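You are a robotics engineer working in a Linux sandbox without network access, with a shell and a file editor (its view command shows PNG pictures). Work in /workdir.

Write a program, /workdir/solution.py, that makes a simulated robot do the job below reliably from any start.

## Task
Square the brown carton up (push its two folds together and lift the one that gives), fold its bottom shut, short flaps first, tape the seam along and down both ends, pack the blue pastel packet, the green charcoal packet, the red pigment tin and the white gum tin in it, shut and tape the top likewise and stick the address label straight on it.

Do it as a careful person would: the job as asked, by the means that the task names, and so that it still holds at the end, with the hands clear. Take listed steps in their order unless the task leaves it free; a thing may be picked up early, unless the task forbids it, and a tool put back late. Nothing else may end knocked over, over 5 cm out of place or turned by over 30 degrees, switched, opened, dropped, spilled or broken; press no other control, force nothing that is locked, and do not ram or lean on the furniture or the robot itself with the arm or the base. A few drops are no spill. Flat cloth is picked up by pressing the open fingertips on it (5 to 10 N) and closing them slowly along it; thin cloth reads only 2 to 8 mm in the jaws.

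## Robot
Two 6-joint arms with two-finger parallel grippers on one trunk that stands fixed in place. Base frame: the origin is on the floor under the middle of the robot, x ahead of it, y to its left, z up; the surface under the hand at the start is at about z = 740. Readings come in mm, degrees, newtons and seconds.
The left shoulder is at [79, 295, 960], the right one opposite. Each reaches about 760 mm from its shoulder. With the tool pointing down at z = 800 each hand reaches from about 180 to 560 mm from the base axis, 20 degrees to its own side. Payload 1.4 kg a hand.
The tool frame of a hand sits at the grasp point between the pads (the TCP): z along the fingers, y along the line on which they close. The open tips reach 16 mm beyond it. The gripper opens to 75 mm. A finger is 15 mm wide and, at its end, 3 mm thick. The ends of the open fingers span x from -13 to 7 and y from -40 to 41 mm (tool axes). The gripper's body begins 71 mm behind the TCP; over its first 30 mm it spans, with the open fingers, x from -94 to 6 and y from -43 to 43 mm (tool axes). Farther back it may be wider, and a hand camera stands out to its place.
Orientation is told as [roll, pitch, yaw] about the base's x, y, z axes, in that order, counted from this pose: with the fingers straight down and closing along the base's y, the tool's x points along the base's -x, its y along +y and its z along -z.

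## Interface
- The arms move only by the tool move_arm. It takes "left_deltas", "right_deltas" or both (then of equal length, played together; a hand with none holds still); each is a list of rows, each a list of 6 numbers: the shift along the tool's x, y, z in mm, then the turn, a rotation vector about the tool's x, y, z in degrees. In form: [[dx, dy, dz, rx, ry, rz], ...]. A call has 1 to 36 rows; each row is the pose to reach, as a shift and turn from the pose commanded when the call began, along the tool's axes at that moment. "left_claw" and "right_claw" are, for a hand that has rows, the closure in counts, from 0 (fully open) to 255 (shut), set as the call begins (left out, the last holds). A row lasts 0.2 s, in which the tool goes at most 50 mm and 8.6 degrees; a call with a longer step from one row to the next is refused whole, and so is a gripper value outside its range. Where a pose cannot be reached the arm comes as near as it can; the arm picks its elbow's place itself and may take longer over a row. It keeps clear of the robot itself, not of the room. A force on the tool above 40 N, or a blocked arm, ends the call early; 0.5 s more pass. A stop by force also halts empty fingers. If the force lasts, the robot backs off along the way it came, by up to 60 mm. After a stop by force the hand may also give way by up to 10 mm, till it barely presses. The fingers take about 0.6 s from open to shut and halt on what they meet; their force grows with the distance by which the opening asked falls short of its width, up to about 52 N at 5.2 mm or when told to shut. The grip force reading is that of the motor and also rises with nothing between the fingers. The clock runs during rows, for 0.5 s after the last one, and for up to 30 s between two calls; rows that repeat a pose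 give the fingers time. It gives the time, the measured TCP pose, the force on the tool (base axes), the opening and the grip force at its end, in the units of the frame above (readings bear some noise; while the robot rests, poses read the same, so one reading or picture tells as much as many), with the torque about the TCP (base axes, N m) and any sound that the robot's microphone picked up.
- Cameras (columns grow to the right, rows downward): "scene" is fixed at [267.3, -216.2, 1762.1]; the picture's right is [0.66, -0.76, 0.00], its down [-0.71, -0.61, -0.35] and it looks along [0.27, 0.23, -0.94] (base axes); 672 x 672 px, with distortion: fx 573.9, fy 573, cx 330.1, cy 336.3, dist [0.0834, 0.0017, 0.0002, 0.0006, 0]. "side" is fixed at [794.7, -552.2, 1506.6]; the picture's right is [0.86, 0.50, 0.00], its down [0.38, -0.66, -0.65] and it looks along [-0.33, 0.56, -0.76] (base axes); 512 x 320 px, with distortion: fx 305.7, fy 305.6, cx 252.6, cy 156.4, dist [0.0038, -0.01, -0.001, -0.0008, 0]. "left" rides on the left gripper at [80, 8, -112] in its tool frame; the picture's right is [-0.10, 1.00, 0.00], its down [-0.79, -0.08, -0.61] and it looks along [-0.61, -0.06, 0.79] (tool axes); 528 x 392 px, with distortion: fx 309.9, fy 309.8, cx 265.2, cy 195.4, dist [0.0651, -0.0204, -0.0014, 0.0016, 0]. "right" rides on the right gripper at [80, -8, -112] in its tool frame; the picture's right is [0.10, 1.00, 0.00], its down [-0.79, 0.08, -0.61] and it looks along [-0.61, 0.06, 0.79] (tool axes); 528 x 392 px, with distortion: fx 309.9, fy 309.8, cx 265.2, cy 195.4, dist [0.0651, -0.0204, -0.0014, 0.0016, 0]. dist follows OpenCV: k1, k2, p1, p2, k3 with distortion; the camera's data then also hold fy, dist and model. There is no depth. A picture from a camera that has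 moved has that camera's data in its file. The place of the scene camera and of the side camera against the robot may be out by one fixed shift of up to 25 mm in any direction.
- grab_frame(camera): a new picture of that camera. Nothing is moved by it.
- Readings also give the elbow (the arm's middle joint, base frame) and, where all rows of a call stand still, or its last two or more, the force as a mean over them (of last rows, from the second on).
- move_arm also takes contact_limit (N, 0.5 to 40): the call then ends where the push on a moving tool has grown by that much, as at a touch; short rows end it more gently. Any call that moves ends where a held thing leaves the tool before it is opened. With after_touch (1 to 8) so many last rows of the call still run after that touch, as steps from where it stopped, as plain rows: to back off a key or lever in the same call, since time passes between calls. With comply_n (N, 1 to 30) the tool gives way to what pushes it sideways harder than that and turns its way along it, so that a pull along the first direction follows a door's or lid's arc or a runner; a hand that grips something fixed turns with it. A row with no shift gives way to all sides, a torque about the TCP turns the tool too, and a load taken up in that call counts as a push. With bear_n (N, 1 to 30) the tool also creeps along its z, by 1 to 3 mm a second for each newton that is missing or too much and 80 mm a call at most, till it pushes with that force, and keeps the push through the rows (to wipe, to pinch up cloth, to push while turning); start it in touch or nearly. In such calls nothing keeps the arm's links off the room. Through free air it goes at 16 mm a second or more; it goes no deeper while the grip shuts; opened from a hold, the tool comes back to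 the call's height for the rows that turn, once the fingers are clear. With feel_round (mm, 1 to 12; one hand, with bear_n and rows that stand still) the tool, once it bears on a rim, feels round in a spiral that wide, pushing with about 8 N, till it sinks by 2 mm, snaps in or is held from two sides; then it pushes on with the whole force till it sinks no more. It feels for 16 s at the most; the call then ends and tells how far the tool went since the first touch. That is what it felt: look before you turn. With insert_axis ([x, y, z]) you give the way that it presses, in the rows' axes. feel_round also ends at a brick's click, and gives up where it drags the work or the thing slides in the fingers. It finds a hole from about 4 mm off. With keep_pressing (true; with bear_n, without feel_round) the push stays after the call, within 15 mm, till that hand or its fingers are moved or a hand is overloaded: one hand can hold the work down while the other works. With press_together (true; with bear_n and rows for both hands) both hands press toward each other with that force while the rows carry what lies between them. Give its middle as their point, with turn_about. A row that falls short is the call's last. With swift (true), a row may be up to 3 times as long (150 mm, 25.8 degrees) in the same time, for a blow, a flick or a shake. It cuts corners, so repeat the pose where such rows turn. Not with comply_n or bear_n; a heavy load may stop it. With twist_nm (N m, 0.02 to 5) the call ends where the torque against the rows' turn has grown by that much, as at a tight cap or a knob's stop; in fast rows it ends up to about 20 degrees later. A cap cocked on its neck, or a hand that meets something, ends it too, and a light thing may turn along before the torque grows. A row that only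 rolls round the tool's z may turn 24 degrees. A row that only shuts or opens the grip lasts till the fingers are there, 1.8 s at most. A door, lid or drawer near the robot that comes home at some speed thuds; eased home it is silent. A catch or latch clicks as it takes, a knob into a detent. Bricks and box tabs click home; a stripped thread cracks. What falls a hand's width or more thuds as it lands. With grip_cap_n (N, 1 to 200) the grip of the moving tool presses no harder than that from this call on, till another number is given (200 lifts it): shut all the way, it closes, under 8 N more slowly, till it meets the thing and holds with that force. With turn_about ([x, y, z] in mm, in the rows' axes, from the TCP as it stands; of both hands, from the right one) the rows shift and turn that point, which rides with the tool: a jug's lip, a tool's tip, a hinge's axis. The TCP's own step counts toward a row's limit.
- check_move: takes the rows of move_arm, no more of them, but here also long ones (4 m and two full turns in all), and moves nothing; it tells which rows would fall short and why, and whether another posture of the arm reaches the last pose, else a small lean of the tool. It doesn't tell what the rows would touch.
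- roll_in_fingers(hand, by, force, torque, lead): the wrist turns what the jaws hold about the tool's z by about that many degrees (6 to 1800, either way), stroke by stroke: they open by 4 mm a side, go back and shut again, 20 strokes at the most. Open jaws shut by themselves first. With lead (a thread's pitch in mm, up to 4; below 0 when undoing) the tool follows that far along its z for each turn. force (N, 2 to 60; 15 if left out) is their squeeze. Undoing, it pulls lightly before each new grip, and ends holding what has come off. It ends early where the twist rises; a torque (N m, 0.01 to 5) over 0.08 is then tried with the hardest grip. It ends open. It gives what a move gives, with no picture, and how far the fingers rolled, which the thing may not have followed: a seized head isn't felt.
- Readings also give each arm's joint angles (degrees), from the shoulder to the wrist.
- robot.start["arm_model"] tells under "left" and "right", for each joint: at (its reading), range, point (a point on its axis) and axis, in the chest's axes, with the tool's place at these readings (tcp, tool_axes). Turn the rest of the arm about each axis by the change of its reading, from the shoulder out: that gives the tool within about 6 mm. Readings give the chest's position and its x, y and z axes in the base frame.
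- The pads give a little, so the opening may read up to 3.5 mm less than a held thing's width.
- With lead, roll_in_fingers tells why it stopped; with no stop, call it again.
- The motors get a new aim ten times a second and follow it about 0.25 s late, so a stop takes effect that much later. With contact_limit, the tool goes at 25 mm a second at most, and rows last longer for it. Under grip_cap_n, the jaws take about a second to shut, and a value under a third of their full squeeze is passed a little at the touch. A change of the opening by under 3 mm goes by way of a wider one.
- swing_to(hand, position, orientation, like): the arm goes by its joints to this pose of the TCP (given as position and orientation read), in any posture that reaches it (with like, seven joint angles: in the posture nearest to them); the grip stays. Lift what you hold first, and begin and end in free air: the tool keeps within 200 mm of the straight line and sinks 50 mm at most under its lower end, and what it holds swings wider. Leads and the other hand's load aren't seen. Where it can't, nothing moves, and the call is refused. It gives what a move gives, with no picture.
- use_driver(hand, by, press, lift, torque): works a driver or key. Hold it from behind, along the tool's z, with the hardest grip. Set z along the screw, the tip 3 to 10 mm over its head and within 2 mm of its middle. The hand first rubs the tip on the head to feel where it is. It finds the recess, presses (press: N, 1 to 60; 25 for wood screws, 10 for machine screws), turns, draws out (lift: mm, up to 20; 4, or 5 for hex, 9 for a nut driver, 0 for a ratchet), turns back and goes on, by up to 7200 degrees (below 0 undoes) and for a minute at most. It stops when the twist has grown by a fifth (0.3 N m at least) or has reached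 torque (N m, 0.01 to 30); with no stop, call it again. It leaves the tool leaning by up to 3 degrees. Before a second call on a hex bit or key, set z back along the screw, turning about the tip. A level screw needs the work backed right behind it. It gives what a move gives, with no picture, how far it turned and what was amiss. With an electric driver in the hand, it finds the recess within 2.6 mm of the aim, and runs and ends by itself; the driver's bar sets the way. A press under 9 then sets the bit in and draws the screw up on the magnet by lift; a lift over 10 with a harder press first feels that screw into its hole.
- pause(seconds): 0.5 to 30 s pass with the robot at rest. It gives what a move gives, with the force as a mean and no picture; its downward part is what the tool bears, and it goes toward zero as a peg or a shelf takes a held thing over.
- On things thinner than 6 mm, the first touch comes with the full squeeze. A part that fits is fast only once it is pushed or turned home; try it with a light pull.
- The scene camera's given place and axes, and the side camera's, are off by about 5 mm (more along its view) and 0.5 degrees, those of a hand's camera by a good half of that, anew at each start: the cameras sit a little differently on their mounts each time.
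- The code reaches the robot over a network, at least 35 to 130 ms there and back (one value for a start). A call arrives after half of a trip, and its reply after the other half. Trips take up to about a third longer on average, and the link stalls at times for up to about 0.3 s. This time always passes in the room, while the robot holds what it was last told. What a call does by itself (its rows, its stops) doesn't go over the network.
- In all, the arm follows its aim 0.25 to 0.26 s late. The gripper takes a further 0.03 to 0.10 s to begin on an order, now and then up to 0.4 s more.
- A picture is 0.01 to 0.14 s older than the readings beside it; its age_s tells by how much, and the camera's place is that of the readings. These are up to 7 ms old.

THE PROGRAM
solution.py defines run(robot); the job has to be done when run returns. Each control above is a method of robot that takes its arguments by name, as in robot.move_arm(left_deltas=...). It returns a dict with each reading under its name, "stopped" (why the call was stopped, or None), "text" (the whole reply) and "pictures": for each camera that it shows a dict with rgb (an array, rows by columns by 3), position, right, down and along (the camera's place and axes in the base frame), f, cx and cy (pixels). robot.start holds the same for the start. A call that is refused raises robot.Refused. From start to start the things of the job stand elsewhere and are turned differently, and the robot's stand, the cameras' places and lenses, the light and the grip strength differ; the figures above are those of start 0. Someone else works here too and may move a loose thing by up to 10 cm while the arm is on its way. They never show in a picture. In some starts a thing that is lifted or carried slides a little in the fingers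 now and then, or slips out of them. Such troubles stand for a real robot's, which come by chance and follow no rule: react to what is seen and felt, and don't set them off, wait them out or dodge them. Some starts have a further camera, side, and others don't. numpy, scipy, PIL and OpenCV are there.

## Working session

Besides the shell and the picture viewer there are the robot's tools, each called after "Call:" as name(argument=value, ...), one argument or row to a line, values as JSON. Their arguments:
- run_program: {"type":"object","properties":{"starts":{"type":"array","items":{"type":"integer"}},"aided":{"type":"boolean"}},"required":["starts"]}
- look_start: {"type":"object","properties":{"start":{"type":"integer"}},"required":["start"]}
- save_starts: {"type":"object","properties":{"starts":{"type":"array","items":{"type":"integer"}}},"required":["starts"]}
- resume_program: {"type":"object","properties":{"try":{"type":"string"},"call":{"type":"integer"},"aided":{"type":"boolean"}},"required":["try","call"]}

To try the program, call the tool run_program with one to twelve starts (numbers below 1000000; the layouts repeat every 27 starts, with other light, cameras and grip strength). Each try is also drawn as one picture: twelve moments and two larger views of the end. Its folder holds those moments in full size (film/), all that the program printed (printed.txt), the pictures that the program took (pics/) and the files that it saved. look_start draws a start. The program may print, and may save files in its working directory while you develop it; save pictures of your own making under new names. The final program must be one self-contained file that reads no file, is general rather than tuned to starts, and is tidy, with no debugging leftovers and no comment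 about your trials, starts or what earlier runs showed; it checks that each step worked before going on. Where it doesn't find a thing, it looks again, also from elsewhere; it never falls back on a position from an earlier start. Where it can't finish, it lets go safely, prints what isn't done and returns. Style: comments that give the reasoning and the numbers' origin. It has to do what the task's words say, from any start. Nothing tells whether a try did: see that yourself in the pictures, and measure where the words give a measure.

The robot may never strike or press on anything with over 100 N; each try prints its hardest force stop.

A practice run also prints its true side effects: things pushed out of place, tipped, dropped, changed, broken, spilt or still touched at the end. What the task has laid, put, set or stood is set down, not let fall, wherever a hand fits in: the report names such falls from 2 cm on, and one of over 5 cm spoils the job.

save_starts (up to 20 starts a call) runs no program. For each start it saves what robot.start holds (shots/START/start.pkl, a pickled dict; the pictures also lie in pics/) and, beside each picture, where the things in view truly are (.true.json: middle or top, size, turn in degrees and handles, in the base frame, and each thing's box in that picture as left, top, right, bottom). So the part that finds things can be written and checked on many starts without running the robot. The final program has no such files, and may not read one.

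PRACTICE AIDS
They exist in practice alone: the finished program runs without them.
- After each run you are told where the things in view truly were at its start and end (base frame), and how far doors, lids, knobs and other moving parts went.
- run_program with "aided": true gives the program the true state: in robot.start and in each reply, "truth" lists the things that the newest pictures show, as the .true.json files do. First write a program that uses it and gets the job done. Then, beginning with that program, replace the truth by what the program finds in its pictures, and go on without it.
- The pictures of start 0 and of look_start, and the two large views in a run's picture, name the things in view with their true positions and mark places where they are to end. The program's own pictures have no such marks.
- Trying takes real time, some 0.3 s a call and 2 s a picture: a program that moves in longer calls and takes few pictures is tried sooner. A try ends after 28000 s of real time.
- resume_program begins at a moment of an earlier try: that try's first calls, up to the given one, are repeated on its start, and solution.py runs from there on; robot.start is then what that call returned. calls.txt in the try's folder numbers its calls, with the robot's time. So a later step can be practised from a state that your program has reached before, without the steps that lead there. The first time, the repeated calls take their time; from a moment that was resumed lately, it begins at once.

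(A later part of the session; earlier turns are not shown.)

```bash
cd /workdir && cat src/30_shapes.py src/35_things.py src/40_vision.py
```

```text
# ---------------------------------------------------------------- shapes

class Prism:
    """A convex outline (anticlockwise) drawn out along z."""

    def __init__(self, outline, z0, z1):
        a = np.array(outline, float)
        n = len(a)
        side = unit(np.roll(a, -1, 0) - a)
        self.corners = np.vstack([np.c_[a, np.full(n, z0)], np.c_[a, np.full(n, z1)]])
        self.normals = np.vstack([np.c_[side[:, 1], -side[:, 0], np.zeros(n)], -Z, Z])
        self.offsets = (self.normals @ self.corners.T).max(1)
        i = np.arange(n)
        j = (i + 1) % n
        # Each edge: its two corners and its two faces.
        self.edges = np.vstack([np.c_[i, j, i, np.full(n, n)], np.c_[i + n, j + n, i, np.full(n, n + 1)],
                                np.c_[j, j + n, i, j]])
        low, high = self.corners.min(0), self.corners.max(0)
        self.middle, self.half = (low + high) / 2, (high - low) / 2
        self.thin = self.half.min() < 3

    def hides(self, eye, points):
        """Which of the points (own axes) lie behind this body or in it, seen from the eye."""
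        gap = self.offsets - 0.3 - self.normals @ eye
        rate = (points - eye) @ self.normals.T
        t = gap / np.where(np.abs(rate) < 1e-9, 1e-9, rate)
        return np.where(rate < 0, t, 0).max(1) < np.where(rate >= 0, t, 1).min(1).clip(max=1)


def block(x0, x1, y0, y1, z0, z1):
    return Prism([(x0, y0), (x1, y0), (x1, y1), (x0, y1)], z0, z1)


def drum(x, y, radius, z0, z1):
    c, s = cs(np.arange(0, 360, 15))
    return Prism(np.c_[x + radius * c, y + radius * s], z0, z1)


Part = namedtuple("Part", "shape pose colour")


# The carton's own axes: x along the long walls, y from the front wall to the back wall, z from the
# bottom to the top.  The sizes are inner ones, as the walls hinge at their inner faces.
LENGTH, WIDTH, HEIGHT, BOARD, FLAP = 240.0, 170.0, 101.0, 3.5, 86.0
FLAT_CORNER = 2.0


def carton_side(length, hinge, slit):
    half = length / 2
    return (block(-half, half, -BOARD / 2, BOARD / 2, -hinge, hinge), hinge,
            block(slit - half, half - slit, -BOARD / 2, BOARD / 2, 0, FLAP))


# Front, right, back, left.  The short flaps hinge one board lower, so that the long ones lie on them.
SIDES = [carton_side(LENGTH, HEIGHT / 2, 4), carton_side(WIDTH, HEIGHT / 2 - BOARD, 3)] * 2
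CORNER, BOTTOM, TOP = 0, slice(1, 5), slice(5, 9)


def carton_parts(pose, shape):
    """shape: the angle between the front and left walls, then the folds of the bottom and the top flaps."""
    corner = shape[CORNER]
    end = WIDTH / 2 * vec(*cs(corner), 0)
    walls = ((-end, 0), (LENGTH / 2 * X, corner), (end, 180), (-LENGTH / 2 * X, 180 + corner))
    parts = []
    for (middle, angle), (wall, hinge, flap), bottom, top in zip(walls, SIDES, shape[BOTTOM], shape[TOP]):
        R = rz(angle)
        frame = chained(pose, (middle - BOARD / 2 * R[:, 1], R))
        parts += [Part(wall, frame, "brown"),
                  Part(flap, chained(frame, (-hinge * Z, about(0, bottom + 180))), "brown"),
                  Part(flap, chained(frame, (hinge * Z, about(0, -top))), "brown")]
    return parts


def lying_carton_parts(pose, shape):
    """The carton on its front wall.  The pose is that wall's middle on the table, x toward the right fold."""
    upright = chained(pose, (BOARD * Z, about(0, 90)))
    return carton_parts(chained(upright, (WIDTH / 2 * vec(*cs(shape[CORNER]), 0), np.eye(3))), shape)


# ---------------------------------------------------------------- pictures

def finger_hulls(opening):
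    """Convex pieces that cover the hand as its camera sees it (tool axes)."""
    # Distance from the tip, least x and thickness of a finger, read off the pictures.
    cuts = ((0, -6, 2), (26, -32, 7), (64, -75, 25), (90, -94, 27))
    hulls = []
    for s in (-1, 1):
        rings = [[(x, s * (opening / 2 + y), 16 - t) for x in (low, 7) for y in (0, thick)] for t, low, thick in cuts]
        hulls += [vec(*a, *b) for a, b in zip(rings, rings[1:])]
    return hulls + [block(-94, 6, -50, 50, -85, -61).corners]


class View:
    """One picture of a hand camera, with the posture in which it was taken."""

    def __init__(self, picture, arm, q, opening, in_the_way=()):
        self.hand, self.q, self.load = arm.hand, q, arm.load
        self.rgb = np.asarray(picture["rgb"])
        self.focal = vec(picture["f"], picture.get("fy", picture["f"]))
        self.centre = vec(picture["cx"], picture["cy"])
        self.dist = np.asarray(picture.get("dist", np.zeros(5)), float)
        self.size = vec(*self.rgb.shape[1::-1])
        hand_mask = np.zeros(self.rgb.shape[:2], np.uint8)
        for hull in finger_hulls(opening):
            cv2.fillConvexPoly(hand_mask, cv2.convexHull(self.project(MOUNT[arm.hand], hull)[0].astype(np.int32)), 1)
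        hidden = cv2.dilate(hand_mask, np.ones((11, 11), np.uint8))
        for centres, radii in in_the_way:
            for pixel, depth, radius in zip(*self.project(arm.camera(q), centres), radii):
                if depth > radius + 5 and np.abs(pixel - self.centre).max() < 480:
                    cv2.circle(hidden, tuple(pixel.astype(int).tolist()), int(self.focal[0] * (radius + 5) / depth), 1, -1)
        self.free = hidden == 0
        # The fingers are neutral grey, which gives the camera's colour cast.
        own = self.rgb[cv2.erode(hand_mask, np.ones((25, 25), np.uint8)) > 0].mean(0)
        self.image = cv2.GaussianBlur((self.rgb * own.mean() / own).astype(np.float32), (0, 0), 0.8)

    def project(self, camera, points):
        """Pixels and depths of points."""
        p = (points - camera[0]) @ camera[1]
        depth = p[..., 2]
        x, y = (np.clip(p[..., k] / np.maximum(depth, 1), -1.6, 1.6) for k in (0, 1))
        k1, k2, p1, p2, k3 = self.dist
        r2 = np.minimum(x * x + y * y, 1.5)
        gain = 1 + r2 * (k1 + r2 * (k2 + r2 * k3))
        bent = (x * gain + 2 * p1 * x * y + p2 * (r2 + 2 * x * x), y * gain + 2 * p2 * x * y + p1 * (r2 + 2 * y * y))
        return np.stack(bent, -1) * self.focal + self.centre, depth

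    def shows(self, pixels, depth):
        inside = (depth > 30) & (pixels > 3).all(-1) & (pixels < self.size - 4).all(-1)
        i = np.clip(pixels, 0, self.size - 1).astype(int)
        return inside & self.free[i[..., 1], i[..., 0]]

    def sample(self, image, pixels):
        p = pixels.astype(np.float32)
        return cv2.remap(image, p[..., 0], p[..., 1], cv2.INTER_LINEAR, borderMode=cv2.BORDER_REPLICATE)


def ramp(value, zero, one):
    return np.clip((value - zero) / (one - zero), 0, 1)


# Brightness, red against blue, and green against both.  Of the logarithms, shade changes only the first.
OPPONENT = vec([1 / 3, 1 / 3, 1 / 3], [1, 0, -1], [-0.5, 1, -0.5]).T


def likeness(colour, rgb):
    """How well pixels suit a colour, from 0 to 1."""
    light, warm, green = np.moveaxis(np.log(rgb + 10) @ OPPONENT, -1, 0)
    if colour == "brown":
        return ramp(warm, 0.15, 0.35) * ramp(green, -0.25, -0.12)
    return np.ones_like(light)


# ---------------------------------------------------------------- fitting a model to the edges in pictures

def edge_points(view, camera, parts, spacing):
    """Points on those edges of the parts that the view should show: part, own place, outward step."""
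    found = []
    for k, (shape, pose, _) in enumerate(parts):
        eye = (camera[0] - pose[0]) @ pose[1]
        facing = shape.normals @ eye > shape.offsets
        a, b = shape.corners[shape.edges[:, 0]], shape.corners[shape.edges[:, 1]]
        outline = facing[shape.edges[:, 2]] != facing[shape.edges[:, 3]]
        count = norm(np.cross(unit(a - eye), unit(b - eye))) * view.focal[0] / spacing
        for i in np.flatnonzero(outline & (count > 0.3) & (norm(b - a) > 4)):
            n = int(min(count[i], 40)) + 1
            own = a[i] + np.outer((np.arange(n) + 0.5) / n, b[i] - a[i])
            out = unit(np.cross(b[i] - a[i], a[i] - eye))
            out *= np.sign(out @ (a[i] - shape.middle))
            found.append(np.c_[np.full(n, k), own, np.tile(out, (n, 1)), np.tile(unit(b[i] - a[i]), (n, 1))])
    found = np.vstack(found or [np.zeros((0, 10))])
    index, own, out, along = found[:, 0].astype(int), found[:, 1:4], found[:, 4:7], found[:, 7:]
    keep = view.shows(*view.project(camera, placed(parts, index, own)))
    # Left out too: edges that are hidden, and those where the next panel carries on flush.
    beside = placed(parts, index, own + 1.5 * out)
    behind = beside + 3.0 * unit(beside - camera[0])
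    for shape, pose, _ in parts:
        keep &= ~shape.hides((camera[0] - pose[0]) @ pose[1], (behind - pose[0]) @ pose[1])
    return index[keep], own[keep], out[keep], along[keep]


def placed(parts, index, own):
    places, axes = (np.array([part.pose[k] for part in parts]) for k in (0, 1))
    return places[index] + apply(axes[index], own)


def edge_candidates(view, pixels, normals, colours, reach):
    """Offsets along the normals and strengths (0 to 1) of the five best edges near each pixel."""
    steps = np.arange(-reach - 4, reach + 5.0)
    line = pixels[:, None] + steps[:, None] * normals[:, None]
    tangents = normals[:, None, ::-1] * vec(1, -1)
    rgb = np.mean([view.sample(view.image, line + t * tangents) for t in (-3, -1, 1, 3)], 0)
    slope = norm((rgb[:, 4:-2] - rgb[:, 2:-4]) @ OPPONENT * vec(1, 1.5, 2))
    here, before, after = slope[:, 1:-1], slope[:, :-2], slope[:, 2:]
    # A step of a tenth of the brightness counts as half an edge.
    faint = 0.1 * (rgb[:, 4:-4].mean(-1) + 15)
    strength = (here >= before) * (here > after) * here ** 2 / (here ** 2 + faint ** 2)
    strength *= view.shows(line[:, 4:-4], np.inf)
    for colour in set(colours):
        strength[colours == colour] *= 0.25 + 0.75 * likeness(colour, rgb[colours == colour, 1:-7])
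    offsets = steps[4:-4] + 0.5 * (before - after) / np.minimum(before - 2 * here + after, -1e-6)
    best = np.argsort(-strength * np.exp(-(steps[4:-4] / reach) ** 2 / 2), 1)[:, :5]
    return np.take_along_axis(offsets, best, 1).clip(-reach, reach), np.take_along_axis(strength, best, 1)


def best_match(J, offsets, strengths, mean, cov, tries):
    """The change of the unknowns that lays most points on edges.

    Robust least squares with a shrinking tolerance, begun from many draws of the prior.
    """
    information = np.linalg.inv(cov)
    draws = np.random.default_rng(0).standard_normal((tries, len(mean))) @ np.linalg.cholesky(cov).T
    change = np.vstack([0 * mean, mean + draws[1:]])
    spread = np.sqrt(np.median(((J @ cov) * J).sum(1))) if tries > 1 else 3
    products = (J[:, :, None] * J[:, None, :]).reshape(len(J), -1)
    for tolerance in np.geomspace(max(spread / 2, 2), 1.0, 9):
        miss = offsets - (change @ J.T)[..., None]
        votes = strengths / (1 + (miss / (2 * tolerance)) ** 2) ** 2
        pick = votes.argmax(-1)[..., None]
        vote, miss = np.take_along_axis(votes, pick, -1)[..., 0], np.take_along_axis(miss, pick, -1)[..., 0]
        weight = vote / tolerance ** 2
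        H = (weight @ products).reshape(len(change), len(mean), -1)
        g = (weight * miss) @ J + apply(H, change)
        change = np.linalg.solve(H + information, (g + information @ mean)[..., None])[..., 0]
    k = np.argmax(vote.sum(1) - 0.5 * (((change - mean) @ information) * (change - mean)).sum(1))
    return change[k], H[k], g[k], vote[k]


Match = namedtuple("Match", "camera x H g share points")


def match_view(view, model, camera, x, cov):
    """Fit camera pose and model to one picture, given their joint covariance.

    H and g hold what the picture says: a change d from the fitted values costs d H d - 2 g d.
    """
    prior_camera, prior_x, match = camera, x, None
    for tries in (60, 12, 1):
        parts = model(x)
        index, own, out, along = edge_points(view, camera, parts, 7)
        if len(index) < 10:
            return None
        points = placed(parts, index, own)
        pixels = view.project(camera, points)[0]
        tangents = unit(view.project(camera, placed(parts, index, own + 0.1 * along))[0] - pixels)
        normals = tangents[:, ::-1] * vec(1, -1)
        normals *= np.sign(((view.project(camera, placed(parts, index, own + out))[0] - pixels) * normals).sum(1))[:, None]
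        moved = [view.project(stepped(camera, step), points)[0] for step in 0.01 * np.eye(6)]
        moved += [view.project(camera, placed(model(x + step), index, own))[0] for step in 0.01 * np.eye(len(x))]
        J = ((np.array(moved) - pixels) * normals).sum(-1).T / 0.01
        spread = np.sqrt(np.percentile(((J @ cov) * J).sum(1), 80))
        reach = int({60: np.clip(2.5 * spread, 8, 90), 12: np.clip(spread / 2, 6, 16), 1: 5}[tries])
        colours = np.array([part.colour for part in parts])[index]
        mean = np.r_[pose_step(camera, prior_camera), prior_x - x]
        offsets, strengths = edge_candidates(view, pixels, normals, colours, reach)
        change, H, g, vote = best_match(J, offsets, strengths, mean, cov, tries if tries == 60 else 1)
        camera, x = stepped(camera, change[:6]), x + change[6:]
        match = Match(camera, x, H, g - H @ change, vote.mean(), (pixels + (J @ change)[:, None] * normals, vote))
    return match


class Thing:
    """A model at a pose; build(pose, shape) gives its parts, shape being its angles or other variable measures."""

    def __init__(self, build, pose, shape=()):
        self.build, self.pose, self.shape = build, pose, np.array(shape, float)
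        self.share = 0.0        # how much of its outline was found on edges when it was fitted
        self.spread = None      # how uncertain the fit left shift, turn and shape

    @property
    def place(self):
        return self.pose[0]

    @property
    def axes(self):
        return self.pose[1]

    def parts(self):
        return self.build(self.pose, self.shape)

    def changed(self, change):
        return Thing(self.build, (self.place + change[:3], from_rotvec(change[3:6]) @ self.axes), self.shape + change[6:])


# What the arm's error model leaves unexplained at the camera.
JITTER = vec(1, 1, 1, 0.2, 0.2, 0.2)


class Eyes:
    """Fits things to pictures, and with them the errors of both arms."""

    def __init__(self, arms):
        self.arms = arms
        self.cov = np.diag(np.tile(ERROR_SPREAD, 2) ** 2)

    def camera(self, view):
        return self.arms[view.hand].camera(view.q, load=view.load)

    def fit(self, thing, views, spread, learn=False, least=0.4):
        """The thing as the views show it.  spread: how far its shift, turn and shape may be off (0: known)."""
        spread = np.asarray(spread, float)
        free = np.eye(len(spread))[spread > 0]
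        n, m = len(ERRORS), len(free)
        prior = np.r_[self.arms["left"].errors, self.arms["right"].errors, np.zeros(m)]
        information = block_diag(np.linalg.inv(self.cov), np.diag(spread[spread > 0] ** -2))
        jitter = np.diag(np.r_[JITTER, np.zeros(m)] ** 2)

        def model(x):
            return thing.changed(x @ free).parts()

        def expected(view, z):
            own = n * HANDS.index(view.hand)
            trials = z[own:own + n] + 0.01 * np.eye(n + 1, n, -1)
            places, axes = self.arms[view.hand].camera(view.q, trials, view.load)
            T = np.zeros((6 + m, len(z)))
            T[:6, own:own + n] = pose_step((places[0], axes[0]), (places[1:], axes[1:])).T / 0.01
            T[6:, 2 * n:] = np.eye(m)
            return (places[0], axes[0]), T

        def solve(matches, z):
            H, g = information.copy(), information @ (prior - z)
            for k, match in matches.items():
                camera, T = expected(views[k], z)
                miss = np.r_[pose_step(match.camera, camera), z[2 * n:] - match.x]
                soften = np.linalg.inv(np.eye(6 + m) + match.H @ jitter)
                H += T.T @ soften @ match.H @ T
                g += T.T @ soften @ (match.g - match.H @ miss)
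            cov = np.linalg.inv(H)
            return z + cov @ g, cov

        # Each view is matched with the help of those before it, then again with the help of all the others.
        # Any of the first few may lead, in case the leading one locks on to something else.
        best = None
        for lead in range(min(3, len(views))):
            matches, z, tried = {}, prior, {}
            for k in [*np.roll(range(len(views)), -lead)] * min(2, len(views)):
                matches.pop(k, None)
                z, cov = solve(matches, z)
                camera, T = expected(views[k], z)
                match = tried[k] = match_view(views[k], model, camera, z[2 * n:], T @ cov @ T.T + jitter)
                if match and match.share > least:
                    matches[k] = match
                    z = solve(matches, z)[0]
            votes = [match.points[1] for match in tried.values() if match]
            share = np.concatenate(votes).mean() if matches else 0.0
            if best is None or share > best[0]:
                best = share, solve(matches, z), tried
            if len(matches) == len(votes) and share > least + 0.2:
                break
        share, (z, cov), tried = best
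        found = thing.changed(z[2 * n:] @ free)
        found.share, found.spread, found.matches = share, np.sqrt(np.diag(cov)[2 * n:]) @ free, tried
        if learn and share > least + 0.15:
            self.arms["left"].errors, self.arms["right"].errors, self.cov = z[:n], z[n:2 * n], cov[:2 * n, :2 * n]
        return found
```

```bash
cd /workdir && cat src/50_motion.py dev/new.py
```

```text
# ---------------------------------------------------------------- moving

class GiveUp(Exception):
    """A step could not be done."""


class Room:
    """What the arms must keep clear of, as boxes."""

    # The robot's own bench, which carries the arms, and the trunk under it.
    BENCH = Part(block(-200, 170, -390, 390, 0, 919), (ORIGIN, np.eye(3)), None)

    def __init__(self, parts):
        parts = [self.BENCH, *parts]
        self.axes = np.hstack([part.pose[1] for part in parts]).astype(np.float32)
        self.middles = np.hstack([part.pose[0] @ part.pose[1] + part.shape.middle for part in parts]).astype(np.float32)
        self.halves = np.hstack([part.shape.half for part in parts]).astype(np.float32)

    def gaps(self, centres, radii):
        """Distance of each ball from the nearest box or the table."""
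        over = np.abs(centres.astype(np.float32) @ self.axes - self.middles) - self.halves
        x, y, z = (np.maximum(over[..., k::3], 0) for k in range(3))
        return np.minimum(np.sqrt((x * x + y * y + z * z).min(-1)), centres[..., 2] - TABLE) - radii


def ball_gap(a, b):
    """Least distance between two sets of balls."""
    squares = (a[0] ** 2).sum(-1)[..., :, None] + (b[0] ** 2).sum(-1)[..., None, :] - 2 * a[0] @ transposed(b[0])
    return (np.sqrt(np.maximum(squares, 0)) - a[1][:, None] - b[1]).min((-1, -2))


def other(hand):
    return HANDS[hand == "left"]


# About how many mm the hand's farthest point goes for a degree of each joint.
SWEEP = vec(8, 8, 7, 4.5, 3.5, 2)
# The joints' stiffness in N m per degree, their friction in degrees (a fixed part and a part per N m),
# and how far they sink for each N m of gravity; all from comparing commands with readings.
STIFFNESS = np.radians(vec(80, 80, 80, 10, 10, 10))
FRICTION, FRICTION_RISE = vec(0.33, 0.16, 0.56, 0.8, 0.85, 0.85), vec(0.13, 0.18, 0.13, 1, 1, 1)
SINKING = vec(0, 0.035, 0.05, 0.1, 0.65, 0.3)
# A row may go 50 mm and 8.6 degrees.
ROW_SHIFT, ROW_TURN, MOST_ROWS = 46, 8.1, 36

Goal = namedtuple("Goal", "place axes force", defaults=(None, ORIGIN))


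def between(a, b, n):
    return a + np.outer(np.arange(1, n + 1) / n, b - a)


def find_way(start, end, gap, margin):
    """Postures from start to end, joined by straight lines on which gap(postures) stays over the margin.

    Near an end that is itself closer than that, no more is asked than to draw away.
    """
    ends = np.array([start, end])
    at_ends = gap(ends) - 1.5

    def distance(a, b):
        return norm((a - b) * SWEEP)

    def free_part(a, b):
        way = between(a, b, int(distance(a, b) / 18) + 1)
        need = np.minimum(margin, (at_ends + 0.12 * distance(way[:, None], ends)).min(1))
        return way[:np.r_[gap(way) < need, True].argmax()], len(way)

    def free(a, b):
        way, n = free_part(a, b)
        return len(way) == n

    if free(start, end):
        return [end]
    rng = np.random.default_rng(0)
    trees = [[start], [end]]
    parents = [[-1], [-1]]

    def grow(k, target):
        i = int(np.argmin(distance(np.array(trees[k]), target)))
        way, n = free_part(trees[k][i], target)
        for q in way[::-4][::-1]:
            trees[k].append(q)
            parents[k].append(i)
            i = len(trees[k]) - 1
        return i, len(way) == n

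    def branch(k, i):
        return [] if i < 0 else branch(k, parents[k][i]) + [trees[k][i]]

    for count in range(600):
        k = count % 2
        target = trees[k][rng.integers(len(trees[k]))] + rng.normal(0, 18, 6) - vec(0, 8, 0, 0, 0, 0)
        i = grow(k, target.clip(RANGE[:, 0] + 2, RANGE[:, 1] - 2))[0]
        j, met = grow(1 - k, trees[k][i])
        if met:
            way = (branch(k, i) + branch(1 - k, j)[-2::-1])[::1 - 2 * k]
            break
    else:
        return None
    for sweep in range(3):
        if sweep:
            way = [start, *np.vstack([between(a, b, 5) for a, b in zip(way, way[1:])])]
        short, i = [way[0]], 0
        while i < len(way) - 1:
            i = next((j for j in range(len(way) - 1, i + 1, -1) if free(way[i], way[j])), i + 1)
            short.append(way[i])
        way = short
    return way[1:]


class Drive:
    """What one arm has been told, and the allowance for its soft, sticking joints."""

    def __init__(self, arm, q):
        self.arm = arm
        self.aim = q                    # the joint readings that are wanted
        self.sent = q                   # the joint angles that are commanded
        self.force = ORIGIN             # the wanted push on the work
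        self.sense = np.zeros(6)        # the way in which each joint moved last
        self.trim = np.zeros(6)
        # Learnt for each joint: the error of FRICTION as a share of it, and a fixed offset.
        self.learnt = np.zeros((6, 2))
        self.doubt = np.tile(np.diag([0.2, 0.3]) ** 2, (6, 1, 1))

    def allowances(self, q, force):
        """The lead that holds posture and force, and the further lead that overcomes friction."""
        c = nominal_chain(self.arm.hand, q)
        bare, loaded = gravity_torques(c, NO_LOAD), gravity_torques(c, self.arm.load)
        push = torques(c, c.place + c.axes @ self.arm.point, force)
        lead = (push + bare - loaded) / STIFFNESS - SINKING * bare + self.learnt[:, 1] + self.trim
        return lead, (FRICTION + FRICTION_RISE * np.abs(loaded - push)) * (1 + self.learnt[:, 0])

    def commands(self, qs, forces):
        lead, friction = self.allowances(qs, forces)
        senses = []
        for step in np.diff(np.vstack([self.aim, qs]), axis=0):
            self.sense = np.where(np.abs(step) > 0.02, np.sign(step), self.sense)
            senses.append(self.sense)
        self.aim, self.force = qs[-1], forces[-1]
        return (qs + lead + friction * senses).clip(RANGE[:, 0] + 0.3, RANGE[:, 1] - 0.3)

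    def learn(self, q, moved):
        """One Kalman step for each joint that has come to rest after a clear move through free air."""
        row = np.c_[self.sense * self.allowances(q, ORIGIN)[1], np.ones(6)] * moved[:, None]
        self.doubt = self.doubt + np.diag([0.02, 0.04]) ** 2
        gain = apply(self.doubt, row)
        gain /= ((gain * row).sum(1) + 0.25 ** 2)[:, None]
        self.learnt += gain * (self.aim - q).clip(-3, 3)[:, None]
        self.doubt = self.doubt - gain[:, :, None] * (row[:, None, :] @ self.doubt)

    def felt(self, q):
        """The push on the work, from how far the joints lag behind their commands."""
        c = nominal_chain(self.arm.hand, q)
        lead, friction = self.allowances(q, ORIGIN)
        J = np.cross(c.hinges, c.place + c.axes @ self.arm.point - c.points) / 1000 / STIFFNESS[:, None]
        return np.linalg.lstsq(J / friction[:, None], (self.sent - q - lead) / friction, rcond=None)[0]


class Body:
    """The two arms, moved by goals for their true tool poses."""

    def __init__(self, robot):
        self.robot, self.reply = robot, robot.start
        self.arms = {hand: Arm(hand) for hand in HANDS}
        self.drives = {hand: Drive(self.arms[hand], self.q(hand)) for hand in HANDS}
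        self.heard = []

    def q(self, hand):
        return np.array(self.reply[hand + "_joint angles"], float)[JOINTS]

    def pose(self, hand):
        return self.arms[hand].pose(self.q(hand))

    def aim(self, hand):
        return Goal(*self.arms[hand].pose(self.drives[hand].aim), self.drives[hand].force)

    def felt(self, hand):
        return self.drives[hand].felt(self.q(hand))

    def opening(self, hand):
        return self.reply[hand + "_opening"]

    def note(self, reply):
        self.reply = reply
        self.heard += re.findall(r"rip|snap|thud", str(reply.get("heard", "")))

    def wait(self, seconds):
        self.note(self.robot.pause(seconds=seconds))

    def send(self, commands, openings=None, **options):
        """Play rows of commanded joint angles.  False if the robot ended the move early."""
        ways = {hand: np.vstack([self.drives[hand].sent, qs]) for hand, qs in commands.items()}
        splits = 1
        for hand, way in ways.items():
            c = nominal_chain(hand, way)
            steps = pose_step((c.place[:-1], c.axes[:-1]), (c.place[1:], c.axes[1:]))
            splits = np.maximum(splits, np.ceil(np.maximum(norm(steps[:, :3]) / ROW_SHIFT, norm(steps[:, 3:]) / ROW_TURN)))
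        ways = {hand: np.vstack([between(a, b, int(n)) for a, b, n in zip(way, way[1:], splits)])
                for hand, way in ways.items()}
        for hand, opening in (openings or {}).items():
            self.arms[hand].opening = max(opening, 0)
            options[hand + "_claw"] = int(round(255 * (1 - np.clip(opening, 0, 75) / 75)))
        for first in range(0, int(splits.sum()), MOST_ROWS):
            for hand, way in ways.items():
                rows, drive = way[first:first + MOST_ROWS], self.drives[hand]
                options[hand + "_deltas"] = pose_step(nominal_chain(hand, drive.sent), nominal_chain(hand, rows)).tolist()
                drive.sent = rows[-1]
            self.note(self.robot.move_arm(**options))
            fell_short = any("out of reach" in key for key in self.reply)
            if self.reply["stopped"] or fell_short:
                # From here on the robot counts from where the hands are.
                for hand in ways:
                    drive = self.drives[hand]
                    drive.aim = drive.sent = self.q(hand)
                    drive.force, drive.trim = ORIGIN, np.zeros(6)
                    drive.doubt = drive.doubt + fell_short * np.diag([0, 1.0])
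                return False
        return True

    def play(self, ways, openings=None, **options):
        """Follow, for each hand, rows of (wanted joint readings, wanted push); the shorter way waits at its end."""
        n = max(len(qs) for qs, _ in ways.values())
        padded = {hand: [np.pad(rows, ((0, n - len(rows)), (0, 0)), "edge") for rows in way] for hand, way in ways.items()}
        return self.send({hand: self.drives[hand].commands(*way) for hand, way in padded.items()}, openings, **options)

    def move(self, goals, openings=None, step=25, rows=1, rest=0, **options):
        """Straight lines through each hand's goals, all hands keeping in step.

        A line takes at least so many rows, none longer than step; rest adds rows that stand still.
        """
        goals = {hand: [way] if isinstance(way, Goal) else list(way) for hand, way in goals.items()}
        last = {hand: self.aim(hand) for hand in goals}
        lines = {hand: [] for hand in goals}
        for stage in zip(*goals.values()):
            stage = {hand: goal._replace(axes=last[hand].axes) if goal.axes is None else goal
                     for hand, goal in zip(goals, stage)}
            steps = {hand: pose_step(last[hand], goal) for hand, goal in stage.items()}
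            n = int(np.ceil(max(rows, *(max(norm(s[:3]) / step, norm(s[3:]) / 7) for s in steps.values()))))
            for hand, goal in stage.items():
                lines[hand].append((*stepped(last[hand], between(np.zeros(6), steps[hand], n)),
                                    between(last[hand].force, goal.force, n)))
            last = stage
        ways = {}
        for hand, line in lines.items():
            places, axes, forces = (np.concatenate(column + (column[-1][-1:],) * rest) for column in zip(*line))
            qs, margins = self.arms[hand].joints(places, axes)
            if margins.min() < -8:
                raise GiveUp(f"the {hand} hand cannot reach {places[margins.argmin()].round()}")
            ways[hand] = qs.clip(RANGE[:, 0], RANGE[:, 1]), forces
        return self.play(ways, openings, **options)

    def grip(self, hand, opening, rows=3, **options):
        return self.send({hand: [self.drives[hand].sent] * rows}, {hand: opening}, **options)

    def settle(self, *hands, within=1.5):
        """Take out what is left between aim and reading, in free air."""
        for _ in range(3):
            commands = {}
            for hand in hands:
                drive = self.drives[hand]
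                miss = drive.aim - self.q(hand)
                if norm(self.aim(hand).place - self.pose(hand)[0]) > within or np.abs(miss).max() > 1:
                    far = np.abs(miss) * SWEEP > 0.8
                    drive.trim = drive.trim + far * miss * np.where(np.sign(miss) == drive.sense, 0.9, 0.3)
                    drive.sense = np.where(far, np.sign(miss), drive.sense)
                    commands[hand] = drive.commands(np.tile(drive.aim, (2, 1)), np.tile(drive.force, (2, 1)))
            if not commands:
                return
            self.send(commands)

    def gap_function(self, hand, room, beside):
        """How near postures of one arm come to the room and to the other arm at the posture beside."""
        others = self.arms[other(hand)].balls(beside)

        def gap(qs):
            balls = self.arms[hand].balls(qs)
            return np.minimum(room.gaps(*balls).min(-1), ball_gap(balls, others) - 8)
        return gap

    def paced(self, hand, way):
        """Rows along a chain of postures, slower at its corners so that they are not cut."""
        rows = []
        for a, b in zip([self.drives[hand].aim, *way], way):
            fine = nominal_chain(hand, np.vstack([a, between(a, b, 8)]))
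            steps = pose_step((fine.place[:-1], fine.axes[:-1]), (fine.place[1:], fine.axes[1:]))
            n = int(8 * max(norm(steps[:, :3]).max() / 43, norm(steps[:, 3:]).max() / 7.6)) + 1
            rows.append(a + np.outer(np.r_[np.arange(0.5, n), n] / n, b - a))
        return np.vstack(rows)

    def travel(self, targets, room, openings=None, margin=20):
        """Take the hands through free air to postures or goals, together where that is safe."""
        targets = {hand: self.arms[hand].joints(*target[:2])[0] if isinstance(target, Goal) else target
                   for hand, target in targets.items()}
        targets = {hand: q.clip(RANGE[:, 0] + 0.5, RANGE[:, 1] - 0.5) for hand, q in targets.items()}
        for hand, opening in (openings or {}).items():
            self.arms[hand].opening = max(opening, self.arms[hand].opening)
        for order in (list(targets), list(targets)[::-1])[:len(targets)]:
            now, ways = {hand: self.drives[hand].aim for hand in HANDS}, {}
            for hand in order:
                gap = self.gap_function(hand, room, now[other(hand)])
                way = gap(targets[hand]) > -4 and find_way(now[hand], targets[hand], gap, margin)
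                if not way:
                    break
                ways[hand], now[hand] = self.paced(hand, way), targets[hand]
            else:
                break
        else:
            raise GiveUp("no free way for the " + " and ".join(targets) + " hand")
        if len(ways) == 2:
            # The second hand sets off as early as it can without meeting the first.
            first, second = order
            for delay in (*range(0, len(ways[first]), 3), len(ways[first])):
                late = np.vstack([np.tile(self.drives[second].aim, (delay, 1)), ways[second]])
                n = max(len(late), len(ways[first]))
                both = [self.arms[hand].balls(np.pad(qs, ((0, n - len(qs)), (0, 0)), "edge"))
                        for hand, qs in ((first, ways[first]), (second, late))]
                gaps = ball_gap(*both)
                if gaps.min() > min(40, gaps[0] - 3, gaps[-1] - 3):
                    break
            ways[second] = late
        for hand in ways:
            self.drives[hand].trim = np.zeros(6)
        if not self.play({hand: (qs, np.zeros((len(qs), 3))) for hand, qs in ways.items()}, openings):
            raise GiveUp("a move through free air was stopped")
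        for hand, qs in ways.items():
            self.drives[hand].learn(self.q(hand), np.abs(qs[-1] - qs[max(0, len(qs) - 6)]) > 1.5)
import glob,pickle,json,time,sys
for f_ in sorted(glob.glob('/workdir/src/*.py')): exec(compile(open(f_).read(),f_,'exec'))
np.set_printoptions(precision=2,suppress=True,linewidth=170)
def cam_of(p):
    U,_,V=np.linalg.svd(np.array([p['right'],p['down'],p['along']]).T); return np.array(p['position'],float),U@V
def draw(view,m,scale=1):
    im=np.ascontiguousarray(view.rgb[...,::-1]).copy(); im[~view.free]=im[~view.free]*.6+np.array([60,0,0])
    im=cv2.resize(im,None,fx=scale,fy=scale,interpolation=cv2.INTER_CUBIC)
    if m is not None:
        for p,v in zip(*m.points): cv2.circle(im,tuple(((p+.5)*scale-.5).round().astype(int)),1,(0,255,0) if v>.4 else (0,0,255),-1)
        cv2.putText(im,'%.2f'%m.share,(5,20),0,.6,(0,255,255),2)
    return im
def sheet(ims,cols,name='v/a.png',w=None):
    if w: ims=[cv2.resize(i,(w,int(w*i.shape[0]/i.shape[1])),interpolation=cv2.INTER_AREA) for i in ims]
    ims=ims+[0*ims[0]]*(-len(ims)%cols); cv2.imwrite('/workdir/'+name,np.vstack([np.hstack(ims[i:i+cols]) for i in range(0,len(ims),cols)]))
def ori(o): return Rotation.from_euler('xyz',o,degrees=True).as_matrix()@DOWN
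def load36(k,arms):
    d=pickle.load(open(f'/workdir/runs/036_start{k}/data.pkl','rb'))
    V=[View(e['pic'],arms[e['h']],np.array(e['r'][e['h']+'_joint angles'])[JOINTS],75) for e in d['D']]
    return V,{t['name']:t for e in [d['start']]+[e['g'] for e in d['D']] for t in e['truth']}
```

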